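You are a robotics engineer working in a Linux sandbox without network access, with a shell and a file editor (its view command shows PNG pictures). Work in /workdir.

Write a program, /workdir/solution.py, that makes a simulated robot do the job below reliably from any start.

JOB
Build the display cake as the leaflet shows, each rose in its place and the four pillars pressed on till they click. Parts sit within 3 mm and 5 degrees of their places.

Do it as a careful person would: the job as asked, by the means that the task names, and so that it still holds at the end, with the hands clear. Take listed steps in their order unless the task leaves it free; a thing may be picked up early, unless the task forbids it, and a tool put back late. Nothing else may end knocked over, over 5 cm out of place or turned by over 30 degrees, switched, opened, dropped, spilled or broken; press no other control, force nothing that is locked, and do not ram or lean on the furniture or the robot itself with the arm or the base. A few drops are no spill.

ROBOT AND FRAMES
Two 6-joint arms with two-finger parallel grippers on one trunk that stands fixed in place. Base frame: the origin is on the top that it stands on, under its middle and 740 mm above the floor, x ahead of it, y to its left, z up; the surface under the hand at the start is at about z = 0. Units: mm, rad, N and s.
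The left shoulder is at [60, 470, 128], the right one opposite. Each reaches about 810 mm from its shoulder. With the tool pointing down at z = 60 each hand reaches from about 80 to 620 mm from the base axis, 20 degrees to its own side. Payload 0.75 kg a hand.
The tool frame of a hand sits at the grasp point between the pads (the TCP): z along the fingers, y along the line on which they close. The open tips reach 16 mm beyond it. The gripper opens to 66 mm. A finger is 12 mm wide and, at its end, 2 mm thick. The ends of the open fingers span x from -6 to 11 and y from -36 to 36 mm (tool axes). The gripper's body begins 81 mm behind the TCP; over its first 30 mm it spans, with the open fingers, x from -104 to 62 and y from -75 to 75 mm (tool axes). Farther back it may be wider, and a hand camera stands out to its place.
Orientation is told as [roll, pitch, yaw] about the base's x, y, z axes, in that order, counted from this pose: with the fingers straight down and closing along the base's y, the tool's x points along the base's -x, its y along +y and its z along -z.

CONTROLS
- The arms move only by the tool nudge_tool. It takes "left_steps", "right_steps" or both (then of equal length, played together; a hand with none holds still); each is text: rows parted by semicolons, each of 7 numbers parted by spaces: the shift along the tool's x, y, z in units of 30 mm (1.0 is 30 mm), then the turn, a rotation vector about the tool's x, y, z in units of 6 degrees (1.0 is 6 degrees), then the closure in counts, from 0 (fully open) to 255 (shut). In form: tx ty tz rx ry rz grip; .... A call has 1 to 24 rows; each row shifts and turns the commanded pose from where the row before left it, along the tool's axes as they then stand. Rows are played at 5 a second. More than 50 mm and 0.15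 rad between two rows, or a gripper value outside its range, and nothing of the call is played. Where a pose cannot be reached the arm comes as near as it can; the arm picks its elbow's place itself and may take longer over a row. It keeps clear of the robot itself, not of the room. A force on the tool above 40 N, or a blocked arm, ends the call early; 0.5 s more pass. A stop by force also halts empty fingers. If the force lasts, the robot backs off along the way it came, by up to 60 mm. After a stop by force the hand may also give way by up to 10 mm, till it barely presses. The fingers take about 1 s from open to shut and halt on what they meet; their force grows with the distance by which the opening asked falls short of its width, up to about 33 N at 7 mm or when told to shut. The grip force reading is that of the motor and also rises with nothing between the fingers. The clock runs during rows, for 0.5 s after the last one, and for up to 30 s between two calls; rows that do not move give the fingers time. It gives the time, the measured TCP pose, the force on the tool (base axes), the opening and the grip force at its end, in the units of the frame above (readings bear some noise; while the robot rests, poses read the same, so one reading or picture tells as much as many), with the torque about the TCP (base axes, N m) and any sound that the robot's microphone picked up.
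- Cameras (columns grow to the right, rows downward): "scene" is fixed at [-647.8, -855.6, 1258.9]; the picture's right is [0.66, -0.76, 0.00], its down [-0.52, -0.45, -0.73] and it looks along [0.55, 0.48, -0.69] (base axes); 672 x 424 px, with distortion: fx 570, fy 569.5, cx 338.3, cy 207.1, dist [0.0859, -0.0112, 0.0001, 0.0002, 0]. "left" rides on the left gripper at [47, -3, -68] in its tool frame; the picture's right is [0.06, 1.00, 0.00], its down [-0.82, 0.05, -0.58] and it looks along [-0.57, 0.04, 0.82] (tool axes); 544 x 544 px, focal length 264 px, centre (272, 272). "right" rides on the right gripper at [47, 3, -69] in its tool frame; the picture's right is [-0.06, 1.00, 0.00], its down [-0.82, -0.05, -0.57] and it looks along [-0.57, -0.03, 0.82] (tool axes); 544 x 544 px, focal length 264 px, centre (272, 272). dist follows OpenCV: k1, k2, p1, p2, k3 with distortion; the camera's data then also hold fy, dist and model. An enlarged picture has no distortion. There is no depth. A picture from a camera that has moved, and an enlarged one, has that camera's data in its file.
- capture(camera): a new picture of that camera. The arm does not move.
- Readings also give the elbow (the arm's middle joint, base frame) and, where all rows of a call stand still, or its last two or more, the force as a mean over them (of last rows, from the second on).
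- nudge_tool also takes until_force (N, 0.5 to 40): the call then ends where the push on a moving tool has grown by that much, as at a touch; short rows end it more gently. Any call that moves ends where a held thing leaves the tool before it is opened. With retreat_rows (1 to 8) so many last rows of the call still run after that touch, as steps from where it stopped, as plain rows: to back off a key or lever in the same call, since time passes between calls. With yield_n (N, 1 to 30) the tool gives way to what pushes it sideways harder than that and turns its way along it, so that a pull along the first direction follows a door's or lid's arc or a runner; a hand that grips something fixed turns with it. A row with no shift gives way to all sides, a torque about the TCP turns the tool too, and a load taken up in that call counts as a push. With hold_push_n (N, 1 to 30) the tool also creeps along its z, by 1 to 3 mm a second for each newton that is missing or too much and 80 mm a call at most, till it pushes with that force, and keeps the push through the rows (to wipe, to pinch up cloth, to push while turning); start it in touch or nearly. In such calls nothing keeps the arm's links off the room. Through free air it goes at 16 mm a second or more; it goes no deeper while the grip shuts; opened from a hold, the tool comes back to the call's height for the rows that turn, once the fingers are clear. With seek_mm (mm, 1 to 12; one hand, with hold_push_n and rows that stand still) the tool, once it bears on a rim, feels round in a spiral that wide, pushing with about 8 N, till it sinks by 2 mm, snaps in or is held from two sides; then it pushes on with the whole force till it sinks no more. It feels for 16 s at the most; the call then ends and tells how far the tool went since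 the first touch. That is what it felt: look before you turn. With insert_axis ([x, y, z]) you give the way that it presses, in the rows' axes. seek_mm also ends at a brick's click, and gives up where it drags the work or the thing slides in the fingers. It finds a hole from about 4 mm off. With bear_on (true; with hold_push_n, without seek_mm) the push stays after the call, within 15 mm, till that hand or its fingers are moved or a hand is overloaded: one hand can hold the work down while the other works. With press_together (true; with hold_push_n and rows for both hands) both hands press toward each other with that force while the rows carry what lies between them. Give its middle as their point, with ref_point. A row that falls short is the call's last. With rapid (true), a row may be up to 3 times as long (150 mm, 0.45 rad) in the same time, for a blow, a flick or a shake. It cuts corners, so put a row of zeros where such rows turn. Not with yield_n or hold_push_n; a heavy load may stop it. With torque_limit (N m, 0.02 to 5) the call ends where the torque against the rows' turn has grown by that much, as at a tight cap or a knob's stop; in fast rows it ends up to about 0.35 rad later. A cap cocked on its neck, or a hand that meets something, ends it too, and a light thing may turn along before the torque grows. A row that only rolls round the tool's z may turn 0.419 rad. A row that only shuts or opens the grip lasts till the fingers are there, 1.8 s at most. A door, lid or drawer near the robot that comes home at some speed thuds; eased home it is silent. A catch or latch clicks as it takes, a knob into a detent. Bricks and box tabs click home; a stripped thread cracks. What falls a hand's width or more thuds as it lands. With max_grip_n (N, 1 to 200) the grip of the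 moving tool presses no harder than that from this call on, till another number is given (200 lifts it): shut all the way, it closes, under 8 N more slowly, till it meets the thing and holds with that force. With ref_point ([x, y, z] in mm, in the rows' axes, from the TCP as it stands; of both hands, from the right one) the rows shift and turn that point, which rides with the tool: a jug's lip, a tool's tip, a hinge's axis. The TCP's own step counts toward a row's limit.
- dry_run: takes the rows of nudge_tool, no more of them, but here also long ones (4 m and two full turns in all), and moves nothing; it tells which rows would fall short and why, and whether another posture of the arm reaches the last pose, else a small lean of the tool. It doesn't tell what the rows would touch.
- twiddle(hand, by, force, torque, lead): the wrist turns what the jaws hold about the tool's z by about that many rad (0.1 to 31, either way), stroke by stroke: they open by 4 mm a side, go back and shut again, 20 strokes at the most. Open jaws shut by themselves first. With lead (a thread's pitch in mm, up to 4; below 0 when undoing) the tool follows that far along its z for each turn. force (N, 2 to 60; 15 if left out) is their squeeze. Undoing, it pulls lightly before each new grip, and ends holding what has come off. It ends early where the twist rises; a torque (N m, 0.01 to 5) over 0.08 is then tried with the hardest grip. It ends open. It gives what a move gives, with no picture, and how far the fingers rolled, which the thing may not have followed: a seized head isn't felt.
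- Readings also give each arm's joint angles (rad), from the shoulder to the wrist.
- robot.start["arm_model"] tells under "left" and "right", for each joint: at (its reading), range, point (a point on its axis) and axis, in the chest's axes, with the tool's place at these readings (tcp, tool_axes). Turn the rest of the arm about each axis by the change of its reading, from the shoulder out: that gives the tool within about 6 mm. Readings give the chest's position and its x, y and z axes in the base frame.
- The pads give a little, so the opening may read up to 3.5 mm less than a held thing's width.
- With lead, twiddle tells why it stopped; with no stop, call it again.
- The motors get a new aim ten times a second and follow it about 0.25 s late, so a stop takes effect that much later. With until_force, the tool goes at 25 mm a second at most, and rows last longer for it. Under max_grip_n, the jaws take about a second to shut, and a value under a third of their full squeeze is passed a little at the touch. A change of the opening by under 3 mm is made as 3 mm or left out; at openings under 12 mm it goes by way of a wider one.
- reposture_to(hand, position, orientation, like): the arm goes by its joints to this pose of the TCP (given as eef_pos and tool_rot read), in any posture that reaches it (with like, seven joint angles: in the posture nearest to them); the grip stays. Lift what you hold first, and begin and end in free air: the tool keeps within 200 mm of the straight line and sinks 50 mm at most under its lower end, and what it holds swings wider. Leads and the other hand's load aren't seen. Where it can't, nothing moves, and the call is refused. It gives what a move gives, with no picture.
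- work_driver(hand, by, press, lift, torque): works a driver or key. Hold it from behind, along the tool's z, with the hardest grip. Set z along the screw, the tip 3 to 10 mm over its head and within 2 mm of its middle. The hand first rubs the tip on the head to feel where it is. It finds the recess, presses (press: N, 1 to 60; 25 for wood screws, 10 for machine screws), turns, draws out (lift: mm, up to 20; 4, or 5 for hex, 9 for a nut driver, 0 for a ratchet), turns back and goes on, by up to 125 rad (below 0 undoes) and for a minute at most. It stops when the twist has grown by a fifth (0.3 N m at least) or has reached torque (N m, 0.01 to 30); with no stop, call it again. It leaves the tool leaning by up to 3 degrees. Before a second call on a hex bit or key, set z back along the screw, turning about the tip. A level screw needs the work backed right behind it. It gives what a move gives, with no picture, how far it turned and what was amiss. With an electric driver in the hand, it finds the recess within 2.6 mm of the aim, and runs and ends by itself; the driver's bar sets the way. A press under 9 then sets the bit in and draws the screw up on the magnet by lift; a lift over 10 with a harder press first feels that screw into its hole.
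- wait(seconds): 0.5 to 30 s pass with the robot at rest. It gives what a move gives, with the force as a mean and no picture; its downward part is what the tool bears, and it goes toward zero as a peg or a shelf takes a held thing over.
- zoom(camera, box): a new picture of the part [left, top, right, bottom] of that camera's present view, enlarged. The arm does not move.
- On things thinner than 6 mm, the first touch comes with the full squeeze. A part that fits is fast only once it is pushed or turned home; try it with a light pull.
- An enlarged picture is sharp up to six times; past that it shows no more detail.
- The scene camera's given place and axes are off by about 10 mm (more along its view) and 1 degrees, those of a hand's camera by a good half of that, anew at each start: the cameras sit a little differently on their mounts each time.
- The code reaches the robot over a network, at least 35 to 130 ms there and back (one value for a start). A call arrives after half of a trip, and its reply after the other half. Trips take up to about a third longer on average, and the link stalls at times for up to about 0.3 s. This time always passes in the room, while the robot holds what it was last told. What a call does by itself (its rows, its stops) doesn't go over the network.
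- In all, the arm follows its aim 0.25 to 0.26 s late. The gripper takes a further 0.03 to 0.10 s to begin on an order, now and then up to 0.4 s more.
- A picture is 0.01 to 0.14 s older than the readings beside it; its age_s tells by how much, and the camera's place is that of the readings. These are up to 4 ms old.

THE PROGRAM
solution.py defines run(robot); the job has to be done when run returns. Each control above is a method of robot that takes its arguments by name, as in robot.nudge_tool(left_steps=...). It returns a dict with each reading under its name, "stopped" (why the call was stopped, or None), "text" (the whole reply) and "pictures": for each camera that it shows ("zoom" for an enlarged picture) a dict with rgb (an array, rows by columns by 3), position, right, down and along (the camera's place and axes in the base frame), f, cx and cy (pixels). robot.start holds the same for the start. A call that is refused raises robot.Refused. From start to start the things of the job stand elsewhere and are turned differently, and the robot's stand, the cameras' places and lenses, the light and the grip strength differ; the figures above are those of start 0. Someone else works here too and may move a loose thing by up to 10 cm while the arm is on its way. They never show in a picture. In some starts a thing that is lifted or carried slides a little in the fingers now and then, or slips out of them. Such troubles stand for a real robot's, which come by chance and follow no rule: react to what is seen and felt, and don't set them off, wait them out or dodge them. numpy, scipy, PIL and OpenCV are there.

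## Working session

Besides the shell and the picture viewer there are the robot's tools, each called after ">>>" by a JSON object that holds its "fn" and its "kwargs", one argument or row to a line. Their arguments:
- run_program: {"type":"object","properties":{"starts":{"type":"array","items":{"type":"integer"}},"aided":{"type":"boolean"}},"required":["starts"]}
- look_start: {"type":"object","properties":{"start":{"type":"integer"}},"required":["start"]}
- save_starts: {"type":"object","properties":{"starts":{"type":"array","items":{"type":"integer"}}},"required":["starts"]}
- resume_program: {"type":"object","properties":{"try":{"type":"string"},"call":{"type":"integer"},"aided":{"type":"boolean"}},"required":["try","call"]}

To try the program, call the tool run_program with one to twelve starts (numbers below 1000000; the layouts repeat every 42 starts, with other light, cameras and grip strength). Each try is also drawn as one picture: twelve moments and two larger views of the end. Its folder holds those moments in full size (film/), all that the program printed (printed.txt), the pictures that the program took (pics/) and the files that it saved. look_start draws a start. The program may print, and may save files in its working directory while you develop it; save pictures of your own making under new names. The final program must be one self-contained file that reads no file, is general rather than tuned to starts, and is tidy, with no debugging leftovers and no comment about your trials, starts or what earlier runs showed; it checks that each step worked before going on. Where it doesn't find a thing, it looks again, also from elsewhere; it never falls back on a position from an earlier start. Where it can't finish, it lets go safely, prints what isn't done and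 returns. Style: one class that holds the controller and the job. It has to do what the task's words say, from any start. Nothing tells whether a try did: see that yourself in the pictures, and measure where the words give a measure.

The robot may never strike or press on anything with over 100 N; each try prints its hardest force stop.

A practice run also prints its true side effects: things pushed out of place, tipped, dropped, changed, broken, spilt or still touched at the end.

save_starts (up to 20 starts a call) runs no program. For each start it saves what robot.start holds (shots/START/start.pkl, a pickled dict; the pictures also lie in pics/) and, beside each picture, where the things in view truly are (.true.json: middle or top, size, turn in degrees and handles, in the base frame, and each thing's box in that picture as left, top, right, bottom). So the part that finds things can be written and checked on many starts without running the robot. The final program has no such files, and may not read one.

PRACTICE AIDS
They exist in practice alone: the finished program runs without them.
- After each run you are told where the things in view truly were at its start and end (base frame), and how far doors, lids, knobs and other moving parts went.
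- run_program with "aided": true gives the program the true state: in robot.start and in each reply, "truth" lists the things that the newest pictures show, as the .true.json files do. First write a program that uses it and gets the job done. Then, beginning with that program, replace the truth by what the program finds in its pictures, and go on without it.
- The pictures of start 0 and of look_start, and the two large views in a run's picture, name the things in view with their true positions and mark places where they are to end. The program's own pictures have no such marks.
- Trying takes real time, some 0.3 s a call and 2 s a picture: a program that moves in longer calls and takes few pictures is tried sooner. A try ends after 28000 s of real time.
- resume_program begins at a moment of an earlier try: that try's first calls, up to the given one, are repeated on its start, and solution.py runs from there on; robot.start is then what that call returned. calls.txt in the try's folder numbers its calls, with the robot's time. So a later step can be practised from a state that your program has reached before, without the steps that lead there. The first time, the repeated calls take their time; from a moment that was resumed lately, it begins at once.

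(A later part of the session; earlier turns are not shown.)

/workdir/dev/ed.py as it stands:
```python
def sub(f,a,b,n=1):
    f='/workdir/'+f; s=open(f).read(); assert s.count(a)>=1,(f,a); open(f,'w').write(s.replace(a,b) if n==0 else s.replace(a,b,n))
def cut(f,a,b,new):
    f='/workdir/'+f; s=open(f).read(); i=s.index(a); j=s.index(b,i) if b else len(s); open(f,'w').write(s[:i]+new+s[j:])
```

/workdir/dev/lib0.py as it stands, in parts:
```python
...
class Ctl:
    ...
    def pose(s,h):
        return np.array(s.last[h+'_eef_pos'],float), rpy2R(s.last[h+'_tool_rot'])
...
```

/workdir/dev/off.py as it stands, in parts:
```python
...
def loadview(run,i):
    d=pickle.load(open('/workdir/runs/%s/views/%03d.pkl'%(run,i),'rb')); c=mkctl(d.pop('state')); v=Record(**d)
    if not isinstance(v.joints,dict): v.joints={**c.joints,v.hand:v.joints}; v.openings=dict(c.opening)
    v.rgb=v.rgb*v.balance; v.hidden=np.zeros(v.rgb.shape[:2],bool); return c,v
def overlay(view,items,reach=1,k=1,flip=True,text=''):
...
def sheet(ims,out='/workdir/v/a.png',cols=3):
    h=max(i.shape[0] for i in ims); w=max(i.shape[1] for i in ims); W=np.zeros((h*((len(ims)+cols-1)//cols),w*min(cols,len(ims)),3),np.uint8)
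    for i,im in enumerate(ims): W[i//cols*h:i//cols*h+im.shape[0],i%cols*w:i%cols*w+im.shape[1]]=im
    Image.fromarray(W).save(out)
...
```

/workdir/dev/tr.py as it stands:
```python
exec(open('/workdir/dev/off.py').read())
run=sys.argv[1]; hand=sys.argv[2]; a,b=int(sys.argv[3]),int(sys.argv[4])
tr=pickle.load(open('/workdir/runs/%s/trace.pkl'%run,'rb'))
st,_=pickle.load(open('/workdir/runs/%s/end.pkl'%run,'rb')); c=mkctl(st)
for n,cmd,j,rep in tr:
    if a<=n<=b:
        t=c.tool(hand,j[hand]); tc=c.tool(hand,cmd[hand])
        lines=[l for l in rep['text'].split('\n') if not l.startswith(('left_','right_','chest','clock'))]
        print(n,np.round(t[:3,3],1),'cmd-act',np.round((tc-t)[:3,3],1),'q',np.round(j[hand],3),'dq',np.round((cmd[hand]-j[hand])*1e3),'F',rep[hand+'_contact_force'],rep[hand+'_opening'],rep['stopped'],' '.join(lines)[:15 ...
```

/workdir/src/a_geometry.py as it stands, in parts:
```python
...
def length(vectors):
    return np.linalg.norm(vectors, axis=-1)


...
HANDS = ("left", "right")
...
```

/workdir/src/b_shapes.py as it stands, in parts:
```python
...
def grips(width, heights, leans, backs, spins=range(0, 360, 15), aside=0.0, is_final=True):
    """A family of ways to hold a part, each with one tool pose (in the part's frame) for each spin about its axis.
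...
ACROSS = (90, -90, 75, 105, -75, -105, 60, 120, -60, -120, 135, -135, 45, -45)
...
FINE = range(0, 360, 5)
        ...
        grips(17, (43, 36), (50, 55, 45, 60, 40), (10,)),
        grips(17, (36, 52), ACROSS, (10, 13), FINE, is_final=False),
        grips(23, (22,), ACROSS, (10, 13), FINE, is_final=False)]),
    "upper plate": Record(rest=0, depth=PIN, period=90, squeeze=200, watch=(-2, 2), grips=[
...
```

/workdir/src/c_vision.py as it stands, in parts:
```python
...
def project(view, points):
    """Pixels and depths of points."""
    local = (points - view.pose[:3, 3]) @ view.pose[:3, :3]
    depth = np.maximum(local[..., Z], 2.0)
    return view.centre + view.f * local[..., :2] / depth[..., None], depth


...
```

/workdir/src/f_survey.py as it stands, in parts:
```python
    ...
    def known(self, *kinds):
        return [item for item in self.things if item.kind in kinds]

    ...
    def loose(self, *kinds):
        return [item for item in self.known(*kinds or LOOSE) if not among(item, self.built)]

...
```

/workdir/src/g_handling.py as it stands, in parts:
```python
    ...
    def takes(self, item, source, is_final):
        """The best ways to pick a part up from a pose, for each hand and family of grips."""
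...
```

```bash
cd /workdir; python3 dev/tr.py 023_start5 right 1072 1085 | cut -c1-150; python3 dev/tr.py 023_start14 right 857 869 | cut -c1-150; grep -h -B1 "pick (.*, 3[89]\.\|pick (True, 2[0-2]" runs/023*/log.txt | grep -v "^--" | grep -B1 -A1 "22\. *\]" | cut -c1-120
```

```text
1072 [ 304.9 -508.1   73.3] cmd-act [  0.8 210.4 259.3] q [-0.17 -0.22  2.36 -0.    1.02  0.28] dq [ 772.   87. -990.   -8.  932. -290.] F [4.3, -0.6,
1073 [ 303.6 -507.9   72.8] cmd-act [-0.2 -1.2  0.2] q [-0.17 -0.23  2.37 -0.    1.02  0.29] dq [  6.   4.  -5. -16.   8.  23.] F [4.0, -0.6, 0.2] 38.
1074 [ 300.7 -506.8   72. ] cmd-act [ 1.5 -1.7  1.4] q [-0.17 -0.24  2.38 -0.    1.01  0.29] dq [  5.   6. -11. -17.  10.  19.] F [3.7, -0.5, 0.1] 38.
1075 [ 300.5 -506.7   71.6] cmd-act [-0.  -1.3  0.2] q [-0.16 -0.24  2.38 -0.01  1.01  0.31] dq [  7.   5.  -6. -19.   8.  16.] F [4.0, -1.3, 0.4] 38.
1077 [ 298.5 -508.3   48.9] cmd-act [ 2.   0.3 22.9] q [-0.16 -0.19  2.43 -0.03  0.91  0.31] dq [  7. -44. -51.  -6. 101.  18.] F [1.0, -0.2, 1.5] 38.
1078 [ 297.7 -508.7   35. ] cmd-act [-0.4 -1.   9.1] q [-0.16 -0.16  2.45 -0.03  0.86  0.3 ] dq [  9. -13. -26. -20.  59.  24.] F [0.0, -1.4, 2.8] 38.
1079 [ 298.5 -509.4   34.3] cmd-act [-1.2 -1.3 -4.7] q [-0.15 -0.15  2.45 -0.04  0.85  0.31] dq [  4.  24.  -5. -17.   3.  15.] F [-2.1, 0.2, 0.1] 38.
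1080 [ 298.9 -509.4   27.3] cmd-act [ 4.1 -2.8  4.5] q [-0.16 -0.13  2.46 -0.03  0.82  0.3 ] dq [  8.   7. -28. -27.  32.  28.] F [1.1, -0.2, 2.4] 38.
1081 [ 298.9 -509.5   26.5] cmd-act [-0.9 -2.3 -5.7] q [-0.16 -0.13  2.46 -0.03  0.81  0.3 ] dq [  2.  30.  -7. -21.   1.  22.] F [1.0, 0.1, 2.2] 38.6
1082 [ 298.5 -509.4   25.7] cmd-act [-0.5 -2.4 -4.8] q [-0.16 -0.13  2.46 -0.03  0.81  0.3 ] dq [  3.  26.  -7. -23.   1.  23.] F [-0.4, 0.3, 3.1] 14.
1083 [ 298.1 -509.4   25.1] cmd-act [-0.1 -2.4 -4.3] q [-0.16 -0.12  2.46 -0.03  0.82  0.3 ] dq [  2.  24.  -7. -21.  -1.  22.] F [-0.5, 0.0, 0.4] 38.
1084 [ 299.3 -509.9   67.6] cmd-act [ -1.2  -1.9 -46.8] q [-0.16 -0.23  2.39 -0.03  0.99  0.3 ] dq [   4.  133.   64.  -22. -178.   24.] F [1.1, 0.6, 
1085 [ 275.5 -616.   295.6] cmd-act [  27.9  103.3 -222.9] q [-0.16 -0.45  1.9  -0.61  1.63 -1.59] dq [   6.  222.  473.  555. -618. 1912.] F [0.5, 0.
857 [ 431.  -470.4   70.2] cmd-act [ 4.9 -0.2 -0.4] q [-0.01  0.14  1.94  0.01  1.03  0.19] dq [  3.  12. -16.  -7.  -1.  12.] F [2.3, -0.5, -0.3] 38.
858 [ 430.6 -470.5   70.2] cmd-act [ 2.1 -2.6  1. ] q [-0.01  0.14  1.94  0.01  1.03  0.19] dq [  3.   7. -13. -21.  10.  17.] F [2.6, 0.8, 0.5] 38.8 
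860 [ 432.6 -471.    49.5] cmd-act [ 0.1 -2.1 21.6] q [-0.01  0.18  1.96  0.    0.96  0.18] dq [  2. -32. -38. -17.  77.  19.] F [0.7, -0.4, 2.5] 38.8
861 [ 431.  -471.5   47. ] cmd-act [ 2.1 -3.4 -1.5] q [-0.01  0.18  1.97  0.    0.95  0.18] dq [  1.  11. -10. -23.   4.  21.] F [2.4, 0.7, -0.9] 38.8
862 [ 430.8 -472.6   33.9] cmd-act [ 1.9 -3.3 15.6] q [-0.01  0.21  1.99 -0.01  0.91  0.19] dq [ -0. -29. -20. -19.  41.  11.] F [0.7, -0.6, 1.9] 38.8
863 [ 429.8 -472.7   25. ] cmd-act [ 1.1 -2.5  5.2] q [-0.01  0.22  2.   -0.01  0.89  0.18] dq [  3.  -7. -11. -22.  19.  22.] F [-0.1, -0.2, 1.9] 38.
864 [ 430.8 -472.1   24.2] cmd-act [-0.3 -2.1 -2.5] q [-0.01  0.22  2.   -0.    0.87  0.18] dq [  3.  11.  -6. -20.   8.  16.] F [3.7, -0.5, -1.6] 38.
865 [ 430.6 -471.7   24.2] cmd-act [ 3.3 -2.   4.1] q [-0.01  0.22  2.01 -0.    0.87  0.18] dq [  4.  -4. -11. -22.   7.  21.] F [3.0, 0.4, -1.8] 38.8
866 [ 430.7 -471.4   24. ] cmd-act [ 3.2 -2.3  4.3] q [-0.01  0.22  2.01  0.    0.87  0.18] dq [  4.  -5. -10. -25.   6.  26.] F [2.4, -0.5, 0.2] 14.8
867 [ 430.3 -471.6   24.1] cmd-act [ 3.6 -2.1  4.2] q [-0.01  0.22  2.01 -0.    0.87  0.18] dq [  4.  -4. -12. -22.   6.  23.] F [0.8, 0.0, -1.4] 39.0
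868 [ 429.5 -473.1   67.3] cmd-act [  4.4  -0.6 -39.1] q [-0.01  0.14  1.95  0.    1.01  0.17] dq [   8.   75.   46.  -24. -137.   29.] F [0.3, 1.3, -
869 [ 359.8 -469.8  121.2] cmd-act [ 75.8  -4.2 -44.3] q [-0.11  0.04  1.93  0.16  1.44  0.19] dq [ 105.   97.   -0. -180. -413.    1.] F [0.8, -0.3, 
[949 1518 v207] plan ('right', False, 3.25, 'grip', '[-13.    1.1  22. ] tilt 90.0 az -5 head 175.0', 'target', '[ 398.5
[960 1530 v208] pick (True, 21.3, 32.8) 
[580 858 v124] plan ('right', False, 2.51, 'grip', '[-13.   0.  22.] tilt 90.0 az 0 head 180.0', 'target', '[ 411.5 -234
[592 870 v125] pick (True, 22.7, 32.2) 
[675 968 v140] plan ('right', False, 3.3, 'grip', '[-12.6  -3.4  22. ] tilt 90.0 az 15 head -165.0', 'target', '[ 178.8 
[687 981 v141] pick (True, 21.6, 31.8) 
[768 1078 v156] plan ('right', False, 2.94, 'grip', '[-13.   0.  22.] tilt 90.0 az -0 head -0.0', 'target', '[ 338.1 -24
[780 1091 v157] pick (False, 38.9, 0.1) 
[821 1149 v161] plan ('right', False, 2.87, 'grip', '[-13.   0.  22.] tilt 90.0 az 0 head 180.0', 'target', '[ 226.5 -38
[831 1161 v162] pick (True, 21.1, 31.7) 
[913 1263 v177] plan ('left', False, 6.06, 'grip', '[-12.8  -2.3  22. ] tilt 90.0 az 10 head 10.0', 'target', '[157.2 14
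[927 1278 v178] pick (False, 38.9, 0.1) 
--
[1167 1580 v218] pick (True, 38.9, 5.7) 
[578 809 v127] plan ('right', False, 2.83, 'grip', '[-13.   0.  22.] tilt 90.0 az -0 head -0.0', 'target', '[ 181.2 -185
[592 825 v128] pick (False, 39.1, 0.1) 
[601 837 v130] plan ('right', False, 2.91, 'grip', '[-13.   -1.1  22. ] tilt 90.0 az 5 head -175.0', 'target', '[ 432.1 
[614 850 v131] pick (True, 21.4, 23.8) 
[694 946 v146] plan ('right', False, 2.81, 'grip', '[-13.   0.  22.] tilt 90.0 az 0 head 180.0', 'target', '[ 380.3 -384
[707 962 v147] pick (True, 21.3, 23.5) 
[546 813 v113] plan ('right', False, 3.05, 'grip', '[-13.   0.  22.] tilt 90.0 az 0 head 180.0', 'target', '[ 153.7 -205
[565 834 v114] pick (True, 21.1, 33.5) 
[712 1018 v140] plan ('right', False, 2.6, 'grip', '[-13.   0.  22.] tilt 90.0 az 0 head 180.0', 'target', '[ 256.8 -442
[726 1033 v141] pick (True, 22.6, 32.8) 
[853 1183 v164] plan ('right', False, 2.93, 'grip', '[-13.   0.  22.] tilt 90.0 az -0 head -0.0', 'target', '[ 421.3 -36
[868 1199 v165] pick (False, 39.0, 0.0) 
[712 1113 v163] plan ('right', False, 2.7, 'grip', '[-13.   0.  22.] tilt 90.0 az 0 head 180.0', 'target', '[ 232.1 -261
[727 1129 v164] pick (True, 22.7, 32.8) 
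[1071 1716 v251] plan ('right', False, 2.87, 'grip', '[-13.   0.  22.] tilt 90.0 az -0 head -0.0', 'target', '[ 270.  -2
[1084 1732 v252] pick (False, 38.9, 0.1) 
[1215 1979 v290] plan ('right', False, 3.24, 'grip', '[-13.   -1.1  22. ] tilt 90.0 az 5 head -175.0', 'target', '[ 297.
[1227 1995 v291] pick (True, 21.4, 33.0) 
```

```bash
cd /workdir; python3 - <<'EOF'
exec(open('/workdir/dev/ed.py').read())
sub('src/b_shapes.py','''        grips(17, (36, 52), ACROSS, (10, 13), FINE, is_final=False),
        grips(23, (22,), ACROSS, (10, 13), FINE, is_final=False)]),''','''        grips(17, (36, 27, 48), ACROSS, (10, 13), FINE, is_final=False)]),''')
EOF
cat > dev/t48.py <<'EOF'
exec(open('/workdir/dev/off.py').read())
ims=[]
for run,vi,kind in (('023_start17',78,'yellow rose'),('023_start3',104,'yellow rose'),('023_start13',197,'pillar'),('023_start11',158,'pillar'),('023_start11',280,'topper'),('023_start11',291,'topper')):
    c,v=loadview(run,vi); c2,_=loadview(run,vi+1); c=c2; c.barred={h:[] for h in HANDS}
    ax=v.pose[:3,3]; item=min(c.loose(kind),key=lambda t:length(project(v,t.pose[:3,3])[0]-len(v.rgb)/2))
    print(run,kind,np.round(item.pose[:3,3]),'axis',item.pose[:3,2],'leaflet',c.known('leaflet')[0].pose[:3,3])
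    for t in c.takes(item,item.pose,False): print('  take',t.hand,t.width,len(t.costs),t.costs.min().round(1))
    ims.append(overlay(v,[(item.shape,item.pose)],k=0.9,text=run))
sheet(ims)
EOF
python3 dev/t48.py
```

```text
023_start17 yellow rose [532.  -3.   2.] axis [-0.67 -0.5   0.55] leaflet [ 505.33 -360.41    0.02]
  take right 28 2 3.4
023_start3 yellow rose [287.  93.  14.] axis [0.93 0.38 0.  ] leaflet [ 456.42 -278.01   -0.02]
023_start13 pillar [ 144. -378.   13.] axis [-0.83  0.56 -0.03] leaflet [ 538.21 -290.18    0.02]
023_start11 pillar [510.  73.  11.] axis [-0.75 -0.66 -0.02] leaflet [ 541.58 -277.7     0.03]
  take left 17 12 2.5
023_start11 topper [435. 113.  20.] axis [0.63 0.77 0.08] leaflet [ 541.58 -277.7     0.03]
023_start11 topper [494. 115.  25.] axis [ 0.17  0.93 -0.31] leaflet [ 541.58 -277.7     0.03]
```

View /workdir/v/a.png

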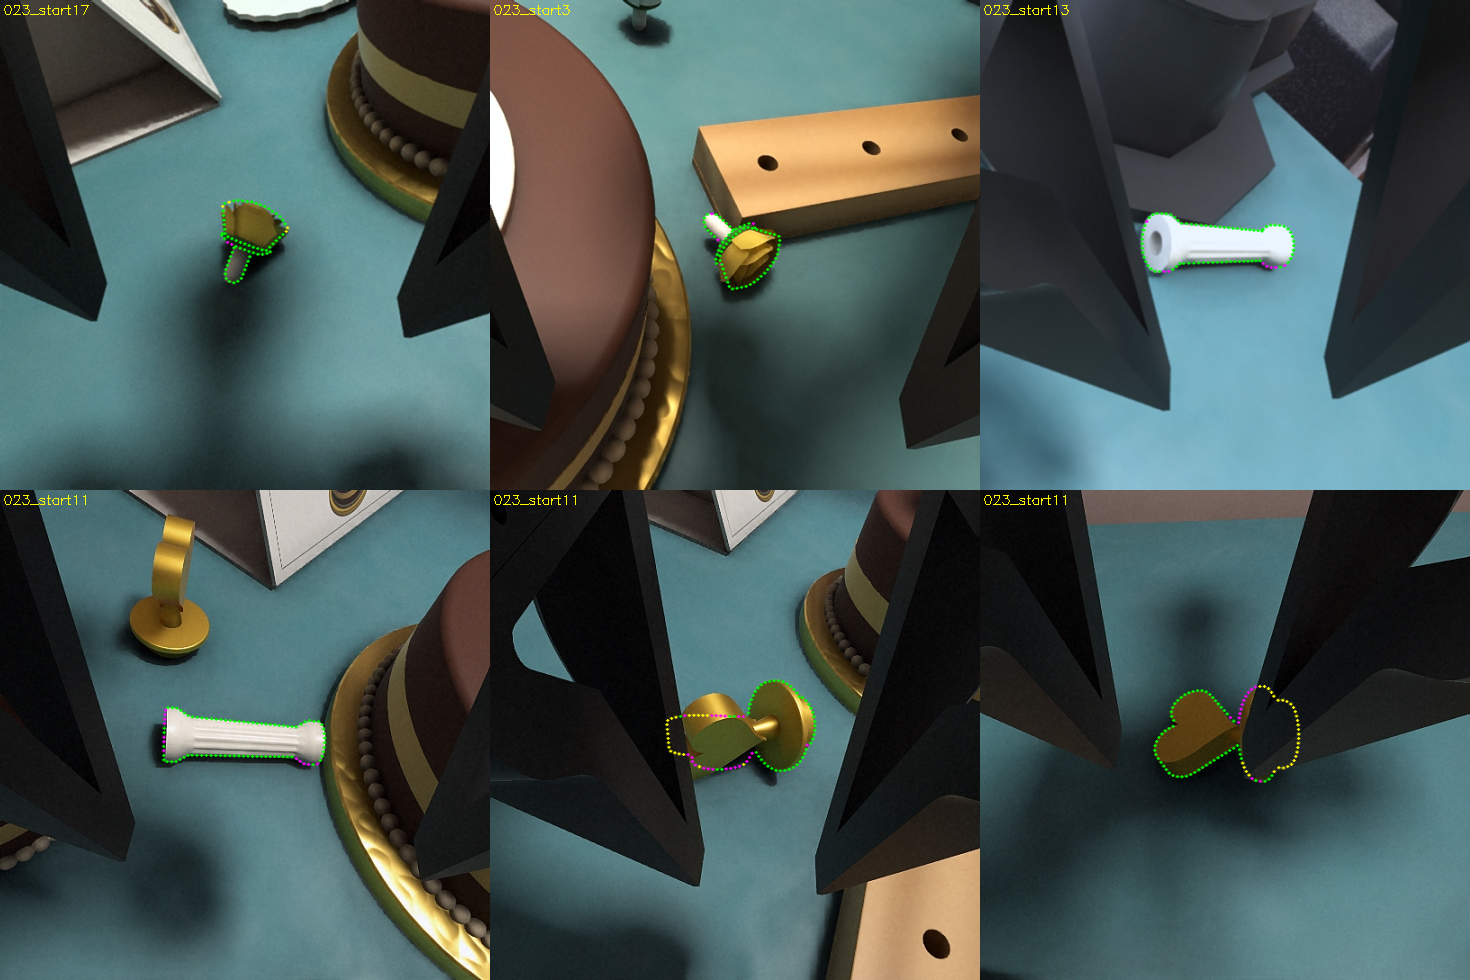

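```bash
cd /workdir; ls; ls src dev runs | head -150; wc -l src/*.py
```

```text
__pycache__
dev
pics
runs
shots
solution.py
src
src_bak_0140
src_bak_0330
src_bak_0410
start0
v
dev:
e1.py
e2.py
e3.py
e4.py
e5.py
e6.py
e7.py
e8.py
ed.py
ev.sh
fake.py
hooks.py
lib0.py
mk.sh
off.py
sheet.py
t1.py
t10.py
t11.py
t12.py
t13.py
t14.py
t15.py
t16.py
t17.py
t18.py
t19.py
t2.py
t20.py
t21.py
t22.py
t23.py
t24.py
t25.py
t26.py
t27.py
t28.py
t29.py
t3.py
t30.py
t31.py
t32.py
t33.py
t34.py
t35.py
t36.py
t37.py
t38.py
t4.py
t40.py
t41.py
t42.py
t43.py
t44.py
t45.py
t46.py
t47.py
t48.py
t5.py
t6.py
t7.py
t8.py
t9.py
tr.py
vis0.py
x1.py
x10.py
x2.py
x3.py
x4.py
x5.py
x6.py
x7.py
x8.py
x9.py

runs:
002_start1
003_start1
004_start1
005_start0
006_start0
007_start0
008_start0
008_start2
009_start0
010_start0
011_start2
012_start0
012_start13
012_start5
013_start0
013_start13
013_start2
013_start5
014_start0
015_start0
016_start0
017_start0
017_start2
018_start0
019_start0
019_start2
020_start0
020_start1
020_start13
020_start3
020_start5
021_start1
022_start0
022_start10
022_start15
022_start16
022_start18
022_start19
022_start2
022_start4
022_start6
022_start7
022_start8
022_start9
023_start1
023_start11
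023_start12
023_start13
023_start14
023_start17
023_start3
023_start5

src:
a_geometry.py
b_shapes.py
c_vision.py
d_finding.py
e_motion.py
f_survey.py
g_handling.py
h_job.py
z_run.py
  153 src/a_geometry.py
  191 src/b_shapes.py
  179 src/c_vision.py
  260 src/d_finding.py
  376 src/e_motion.py
  143 src/f_survey.py
  405 src/g_handling.py
   73 src/h_job.py
    3 src/z_run.py
 1783 total
```

```bash
cd /workdir; cat src/a_geometry.py src/b_shapes.py
```

```text
"""Builds the display cake with two arms, guided by the two hand cameras.

The arms are first calibrated on the bottom tier. Every part is then found by
fitting its outline to pictures, picked up, measured again in the hand, put in
its place and checked there. Lengths are in mm and poses are 4x4 matrices.
"""
import itertools
from types import SimpleNamespace as Record

import cv2
import numpy as np
from scipy import ndimage
from scipy.optimize import least_squares
from scipy.sparse.csgraph import dijkstra
from scipy.spatial.distance import cdist
from scipy.spatial.transform import Rotation

# ------------------------------------------------------------------ geometry

X, Y, Z = 0, 1, 2
DEG = np.pi / 180
DOWN = np.diag([-1.0, 1.0, -1.0, 1.0])


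def turn(axis, angle):
    """Pose(s) turned about a coordinate axis."""
    angle = np.asarray(angle, float)
    pose = np.tile(np.eye(4), angle.shape + (1, 1))
    i, j = (axis + 1) % 3, (axis + 2) % 3
    pose[..., i, i] = pose[..., j, j] = np.cos(angle)
    pose[..., j, i] = np.sin(angle)
    pose[..., i, j] = -np.sin(angle)
    return pose


def shift(x=0.0, y=0.0, z=0.0):
    """Pose(s) shifted along the coordinate axes."""
    offset = np.stack(np.broadcast_arrays(x, y, z), -1)
    pose = np.tile(np.eye(4), offset.shape[:-1] + (1, 1))
    pose[..., :3, 3] = offset
    return pose


def twist(step):
    """Pose from a shift and a rotation vector."""
    pose = np.eye(4)
    pose[:3, :3] = cv2.Rodrigues(np.array(step[3:6], float))[0]
    pose[:3, 3] = step[:3]
    return pose


def untwist(pose):
    """Shift and rotation vector of pose(s)."""
    rotation = Rotation.from_matrix(pose[..., :3, :3]).as_rotvec()
    return np.concatenate([pose[..., :3, 3], rotation], -1)


def inverse(pose):
    return np.linalg.inv(pose)


def carry(pose, points):
    """Points (n, 3) given in the frame(s) of pose, in the outer frame."""
    return np.asarray(points, float) @ np.swapaxes(pose[..., :3, :3], -1, -2) + pose[..., None, :3, 3]


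def length(vectors):
    return np.linalg.norm(vectors, axis=-1)


def unit(vectors):
    return vectors / (length(vectors)[..., None] + 1e-12)


def grid(*axes):
    """All combinations of the given values, as one flat array for each axis."""
    return [a.ravel() for a in np.meshgrid(*axes, indexing="ij")]


def among(item, items):
    return any(item is other for other in items)


def apart(first, last, lever):
    """Distance between poses; a turn counts as the way that it makes at a lever (mm)."""
    return length(untwist(inverse(first) @ last) * (1, 1, 1, lever, lever, lever))


def between(first, last, count):
    """Poses on the straight way from first to last, without first."""
    step = untwist(inverse(first) @ last)
    return np.array([first @ twist(step * t) for t in np.arange(1, count + 1) / count])


# ---------------------------------------------------------------------- arms

HANDS = ("left", "right")
OTHER = {"left": "right", "right": "left"}
SIDE = {"left": -1.0, "right": 1.0}
SHOULDER = {"left": np.array([60, 470, 127.9]), "right": np.array([60, -470, 127.9])}
ELBOW, FOREARM, HAND_LENGTH = (59.55, 0.0, 300.0), 300.0, 199.7
JOINT_LOW = np.array([-1.2, -1.5, 0.55, -2.9, 0.18, -2.95])
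JOINT_HIGH = np.array([1.33, 1.15, 2.8, 2.9, 2.1, 2.95])
JOINT_FRICTION = np.array([3.0, 9.0, 7.0, 2.0, 3.5, 2.0]) * 1e-3
JOINT_STIFFNESS = np.array([43.0, 265.0, 227.0, 10.0, 37.0, 10.0]) * 1e3
JOINT_WEIGHT = np.array([1.0, 1.0, 0.8, 0.3, 0.4, 0.2])
POSTURE_WEIGHT = np.array([2.0, 1.5, 1.0, 0.8, 1.0, 0.6])
# How large an arm's errors may be: six joint offsets, shift and tilt of its
# base, shift and turn of its camera.
ERROR_SPREAD = np.array([0.05] * 6 + [3.0] * 3 + [0.007] * 2 + [4.0] * 3 + [0.01] * 3)
CALIBRATION_VIEWS = 10
FULL_OPENING = 66.0
FAR = 30.0


def arm_links(hand, joints):
    """Poses of the upper arm, the forearm and the tool for joint angles (..., 6)."""
    side, q = SIDE[hand], np.moveaxis(joints, -1, 0)
    upper = shift(*SHOULDER[hand]) @ turn(Z, side * q[0]) @ turn(Y, q[1])
    fore = upper @ shift(*ELBOW) @ turn(Y, q[2])
    wrist = fore @ shift(z=FOREARM) @ turn(Z, side * q[3]) @ turn(Y, q[4]) @ turn(Z, side * q[5])
    return upper, fore, wrist @ shift(z=HAND_LENGTH)


def arm_joints(hand, tool):
    """Joint angles, elbow up, for tool pose(s); an arm that falls short is stretched."""
    side, upper, kink = SIDE[hand], np.hypot(ELBOW[0], ELBOW[2]), np.arctan2(ELBOW[0], ELBOW[2])
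    wrist = tool[..., :3, 3] - HAND_LENGTH * tool[..., :3, Z] - SHOULDER[hand]
    swing = np.arctan2(wrist[..., Y], wrist[..., X])
    bend = np.arccos(np.clip((length(wrist) ** 2 - upper ** 2 - FOREARM ** 2) / (2 * upper * FOREARM), -1, 1))
    lean = (np.arctan2(length(wrist[..., :2]), wrist[..., Z])
            - np.arctan2(FOREARM * np.sin(bend), upper + FOREARM * np.cos(bend)))
    m = turn(Y, -lean - bend) @ turn(Z, -swing) @ tool
    return np.stack([side * swing, lean - kink, bend + kink, side * np.arctan2(m[..., 1, 2], m[..., 0, 2]),
                     np.arccos(np.clip(m[..., 2, 2], -1, 1)), side * np.arctan2(m[..., 2, 1], -m[..., 2, 0])], -1)


def finger_balls(opening):
    """Balls (x, y, z, radius) that fill the two fingers, in the tool frame."""
    depth, across, side = grid([1.5, 6, 11, 17, 24, 32, 42, 53, 65, 77, 88], (-1, 1), (-1, 1))
    radius = np.clip(1 + 0.14 * depth, 1.5, 10)
    half_width = np.clip(6 + 0.316 * depth, 11 * across, 30)
    return np.stack([across * (half_width - radius), side * (opening / 2 + 0.09 * depth + radius),
                     16 - depth, radius], 1)


HAND_BALLS = np.array([(x, y, -96, 18) for x in (-10, 10) for y in (-60, -30, 0, 30, 60)]
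                      + [(x, y, z, 15) for x, z in ((-96, -111), (-78, -119)) for y in (-10, 10)]
                      + [(47, 0, -68, 14), (-50, 0, -128, 18), (0, 0, -130, 34), (0, 0, -165, 34),
                         (0, 0, -200, 42)], float)
UPPER_BALLS = np.array([(0, 0, z, 32) for z in (150, 200, 250)] + [(15, 0, 300, 38), (60, 0, 300, 38)], float)
FORE_BALLS = np.array([(0, 0, z, 34) for z in (60, 110, 160, 210, 260)], float)

# -------------------------------------------------------------------- shapes
# A shape is a list of convex pieces of one colour each. Its frame has the
# origin under its middle and z up, as the thing stands in the finished cake.


def piece(colour, points, is_round=False, slack=0.0):
    """A convex piece; slack is how far (mm) the real outline strays from it."""
    points = np.asarray(points, float)
    low, high = points.min(0), points.max(0)
    return Record(colour=colour, points=points, middle=(low + high) / 2, half=(high - low) / 2,
                  is_round=is_round, slack=slack)


def lathe(colour, profile, at=(0.0, 0.0), slack=0.0):
    """A round piece from its profile of (radius, height) pairs."""
    angle = np.arange(64) * 2 * np.pi / 64
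    rings = [np.stack([at[0] + r * np.cos(angle), at[1] + r * np.sin(angle), z + 0 * angle], 1) for r, z in profile]
    return piece(colour, np.vstack(rings), True, slack)


def box(colour, xs, ys, zs):
    return piece(colour, list(itertools.product(xs, ys, zs)))


def rose_shape(colour, size):
    """A rose: stem, calyx and head, the last two scaled to its size."""
    def scaled(profile):
        return [(r * size, STEM + z * size) for r, z in profile]
    return [lathe("white", [(2.2, 0), (4.0, 3.1), (4.0, STEM)]),
            lathe("green", scaled([(10.8, 0), (16, 3.25)]), slack=0.1),
            lathe(colour, scaled([(12.9, 3.25), (20.7, 19.7), (14, 24.7), (5, 27)]), slack=1.3)]


def heart_half(side):
    lobe = [(11.1 + 11.25 * np.cos(a), 50.4 + 11.25 * np.sin(a)) for a in np.arange(-50, 161, 15) * DEG]
    return piece("gold", [(x, side * y, z) for y, z in [(0, 22.5), (0, 50), *lobe] for x in (-6, 6)], slack=0.2)


def finger_shape(opening):
    """The two fingers, in the tool frame."""
    sections = ((17, 6.5, 0, 2), (-60, 30, 7, 26), (-76, 30, 8, 28))
    return [piece("none", [(x, side * (opening / 2 + out), z) for z, half, *outs in sections
                           for x in (-half, half) for out in outs]) for side in (-1, 1)]


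STEM = 16.0
TIER_TOP, PLATE_TOP, PLATE_RADIUS, SOCKET_RING = 82.0, 86.0, 67.95, 87.0
PILLAR_HEIGHT, PIN, UPPER_PLATE, TOP_TIER, PLUG = 75.0, 8.0, 4.0, 48.0, 11.0
PEGS = [(x, y) for x in (36.0, -36.0) for y in (36.0, -36.0)]
SOCKETS = [(-SOCKET_RING * np.cos(a * DEG), SOCKET_RING * np.sin(a * DEG)) for a in (38, 0, -38)]
SMALL_ROSES = ("pink rose", "yellow rose", "white rose")

SHAPES = {
    "bottom tier": [lathe("board", [(124.75, 11.1)], slack=0.4),
                    lathe("none", [(114, 12), (114, 23)]),
                    lathe("brown", [(105.05, 23), (105.05, 78.7), (104.6, 80.3), (103.5, 81.4), (101.9, 81.8)]),
                    lathe("white", [(PLATE_RADIUS, PLATE_TOP)]),
                    lathe("hole", [(4.45, PLATE_TOP + 0.01)])]
    + [lathe("white", [(7.6, TIER_TOP + 0.75)], at) for at in SOCKETS]
    + [lathe("pearl", [(3.95, PLATE_TOP), (3.95, 96), (2.9, 98)], at, slack=0.1) for at in PEGS],
    "red rose": rose_shape("red", 1.0),
    **{kind: rose_shape(kind.split()[0], 0.75) for kind in SMALL_ROSES},
    "pillar": [lathe("white", [(12.5, 0), (12.5, 5), (9, 10.9)]),
               lathe("white", [(9, 10.9), (7.5, 63.8)], slack=0.1),
               lathe("white", [(7.5, 63.8), (11, 69.8), (11, PILLAR_HEIGHT)])],
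    "upper plate": [lathe("ivory", [(66.8, PIN), (66.8, PIN + UPPER_PLATE)], slack=0.8),
                    lathe("pearl", [(14.25, PIN + UPPER_PLATE), (14.25, 32), (13, 34)], slack=0.1)]
    + [lathe("ivory", [(2.5, 0), (4, 2), (4, PIN)], at) for at in PEGS],
    "top tier": [lathe("pearl", [(50.6, 0), (52.7, 0.9), (53.6, 3), (52.7, 5.1), (50.6, 6)], slack=0.5),
                 lathe("brown", [(50, 6), (50, 18.2)], slack=0.2),
                 lathe("gold", [(50.4, 18.2), (50.4, 30.3)]),
                 lathe("brown", [(50, 30.3), (50, 44.3), (48.9, 46.9), (46.3, TOP_TIER)]),
                 lathe("hole", [(15, TOP_TIER + 0.01)], slack=0.5)],
    "topper": [lathe("gold", [(13.3, 0), (14.6, 2), (14.6, PLUG)]),
               lathe("gold", [(20.9, PLUG), (20.9, 13.7), (19.9, 14.7)]),
               lathe("gold", [(5.5, 14.7), (3.5, 26)]), heart_half(1), heart_half(-1)],
    "block": [box("wood", (-28, 28), (-120, 120), (0, 24))],
    "leaflet": [box("white", (0, 1), (-210, 210), (4, 297)),
                piece("none", [(x, y, z) for x, z in ((1, 4), (1, 297), (240, 122)) for y in (-212, 212)])],
}

LEAFLET_LEAN = 27 * DEG
# The cake's level surfaces: their heights over each part's origin, and their radii.
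TOPS = {"bottom tier": (TIER_TOP + 2, 110), "upper plate": (PIN + UPPER_PLATE, 70), "top tier": (TOP_TIER, 50)}

# The loose things: how many there are, their main colour, the tilts (degrees)
# at which they can rest, the usual one first, and the turn about their axis after which they look alike.
LOOSE = {
    "block": Record(count=1, colour="wood", tilts=(0,), period=180),
    "upper plate": Record(count=1, colour="white", tilts=(0,), period=0),
    "top tier": Record(count=1, colour="brown", tilts=(0,), period=0),
    "topper": Record(count=1, colour="gold", tilts=(0, 108), period=180),
    "pillar": Record(count=4, colour="white", tilts=(91, 0, 180), period=0),
    "red rose": Record(count=1, colour="red", tilts=(90, 180, 138, 55, 0), period=0),
    **{kind: Record(count=1, colour=kind.split()[0], tilts=(0, 55, 90, 138, 180), period=0) for kind in SMALL_ROSES},
}
# The trunk and the arms' bases, and the room that is kept clear until the table has been seen.
FIXTURES = [lathe("none", [(48, 0), (48, 800)])] + [lathe("none", [(radius, 0), (radius, height)], SHOULDER[hand][:2])
                                                    for hand in HANDS for radius, height in ((111, 36), (80, 160))]
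UNKNOWN_TABLE = [box("none", (-100, 700), (-700, 700), (0, 125))]
UNKNOWN_LEAFLET = [box("none", (0, 200), (-700, 700), (0, 310))]


def depth_outside(solid, points):
    """Distance of points (in the shape's frame) from a piece's bounding box or cylinder."""
    offset = abs(points - solid.middle)
    over = offset - solid.half
    if solid.is_round:
        over = np.stack([length(offset[..., :2]) - solid.half[X], over[..., Z]], -1)
    return length(np.maximum(over, 0)) + np.minimum(over.max(-1), 0)


def shape_balls(shape):
    """Small balls on a shape's corners, to check it for collisions while it is carried."""
    points = np.vstack([p.points[::4 if p.half[X] > 30 else 8 if p.is_round else 1] for p in shape])
    return np.c_[points, np.zeros(len(points))]


def corners(shape):
    return np.vstack([p.points for p in shape])


def middle_of(shape, pose):
    points = corners(shape)
    return carry(pose, [(points.min(0) + points.max(0)) / 2])[0]


def span_of(shape):
    return np.ptp(corners(shape), axis=0).max()


def resting(kind, tilt):
    """Poses in which a thing rests at a tilt on a level surface, with its middle over the origin."""
    shape, pose = SHAPES[kind], turn(Y, tilt * DEG)
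    pose = shift(-middle_of(shape, pose)[X], 0, -carry(pose, corners(shape))[:, Z].min()) @ pose
    return turn(Z, np.arange(0, 360 if tilt % 180 else LOOSE[kind].period or 1, 20) * DEG) @ pose


def thing(kind, pose, shape=None, is_sure=True):
    return Record(kind=kind, pose=pose, shape=shape or SHAPES[kind], is_sure=is_sure)


def merged(things, frame):
    """Things as one shape in a frame."""
    return [piece(p.colour, carry(inverse(frame) @ item.pose, p.points), p.is_round, p.slack)
            for item in things for p in item.shape]


# --------------------------------------------------------------------- grips


def grips(width, heights, leans, backs, spins=range(0, 360, 15), aside=0.0, is_final=True):
    """A family of ways to hold a part, each with one tool pose (in the part's frame) for each spin about its axis.

    The fingers cross the part's axis at a height, leaning from it with the camera on the lower side,
    and drawn back by some mm. The first values are preferred. Final grips leave the part free to be fitted.
    """
    height, lean, back = (values[:, None] for values in grid(heights, leans, backs))
    ranks = grid(range(len(heights)), np.minimum(range(len(leans)), 4), range(len(backs)))
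    return Record(width=width, is_final=is_final, costs=0.25 * sum(ranks),
                  tools=turn(Z, np.array(spins) * DEG) @ shift(0, aside, height) @ turn(Y, -lean * DEG) @ DOWN
                  @ shift(z=-back))


FINGER_ROOM, LIFT, HOVER = 8.0, 45.0, 28.0
ACROSS = (90, -90, 75, 105, -75, -105, 60, 120, -60, -120, 135, -135, 45, -45)
ALONG = (180, 0, 155, -155, 25, -25)
FINE = range(0, 360, 5)

# For each part: its tilt when it is put down on the table, how deep it goes into its seat, the turn after
# which it fits again, how hard it is squeezed, the elevations from which it is watched, and its grips.
HANDLING = {
    "red rose": Record(rest=90, depth=STEM, period=15, squeeze=6, watch=(8, 35), grips=[
        grips(37, (35,), (50, 45, 55, 40, 30, 20), (7,)),
        grips(37, (29,), ACROSS + ALONG, (6, 9), is_final=False)]),
    **{kind: Record(rest=90, depth=STEM, period=15, squeeze=6, watch=(8, 35), grips=[
        grips(28, (32,), (40, 45, 30, 50, 20), (9,)),
        grips(28, (26,), ACROSS + ALONG, (8, 11), is_final=False)]) for kind in SMALL_ROSES},
    "pillar": Record(rest=91, depth=12, period=15, squeeze=200, watch=(8, 35), grips=[
        grips(17, (43, 36), (50, 55, 45, 60, 40), (10,)),
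        grips(17, (36, 27, 48), ACROSS, (10, 13), FINE, is_final=False)]),
    "upper plate": Record(rest=0, depth=PIN, period=90, squeeze=200, watch=(-2, 2), grips=[
        grips(28.5, (28,), (25, 35, 15, 45), (7,))]),
    "top tier": Record(rest=0, depth=22, period=15, squeeze=6, watch=(8, 35), grips=[
        grips(40, (TOP_TIER,), (15, 25, 35), (5,), aside=aside) for aside in (30.5, -30.5)]),
    "topper": Record(rest=0, depth=PLUG, period=180, squeeze=15, watch=(8, 35), grips=[
        grips(12, (45,), (45, 55, 35, 65, 25), (6,), (90, 270)),
        grips(12, (45,), (0, -25, -45, -65), (6,), (90, 270), is_final=False),
        grips(44.7, (50.4,), (45, 55, 35, 65, -45, -55, -35, -65), (6, 9), (0, 180), is_final=False)]),
}
```

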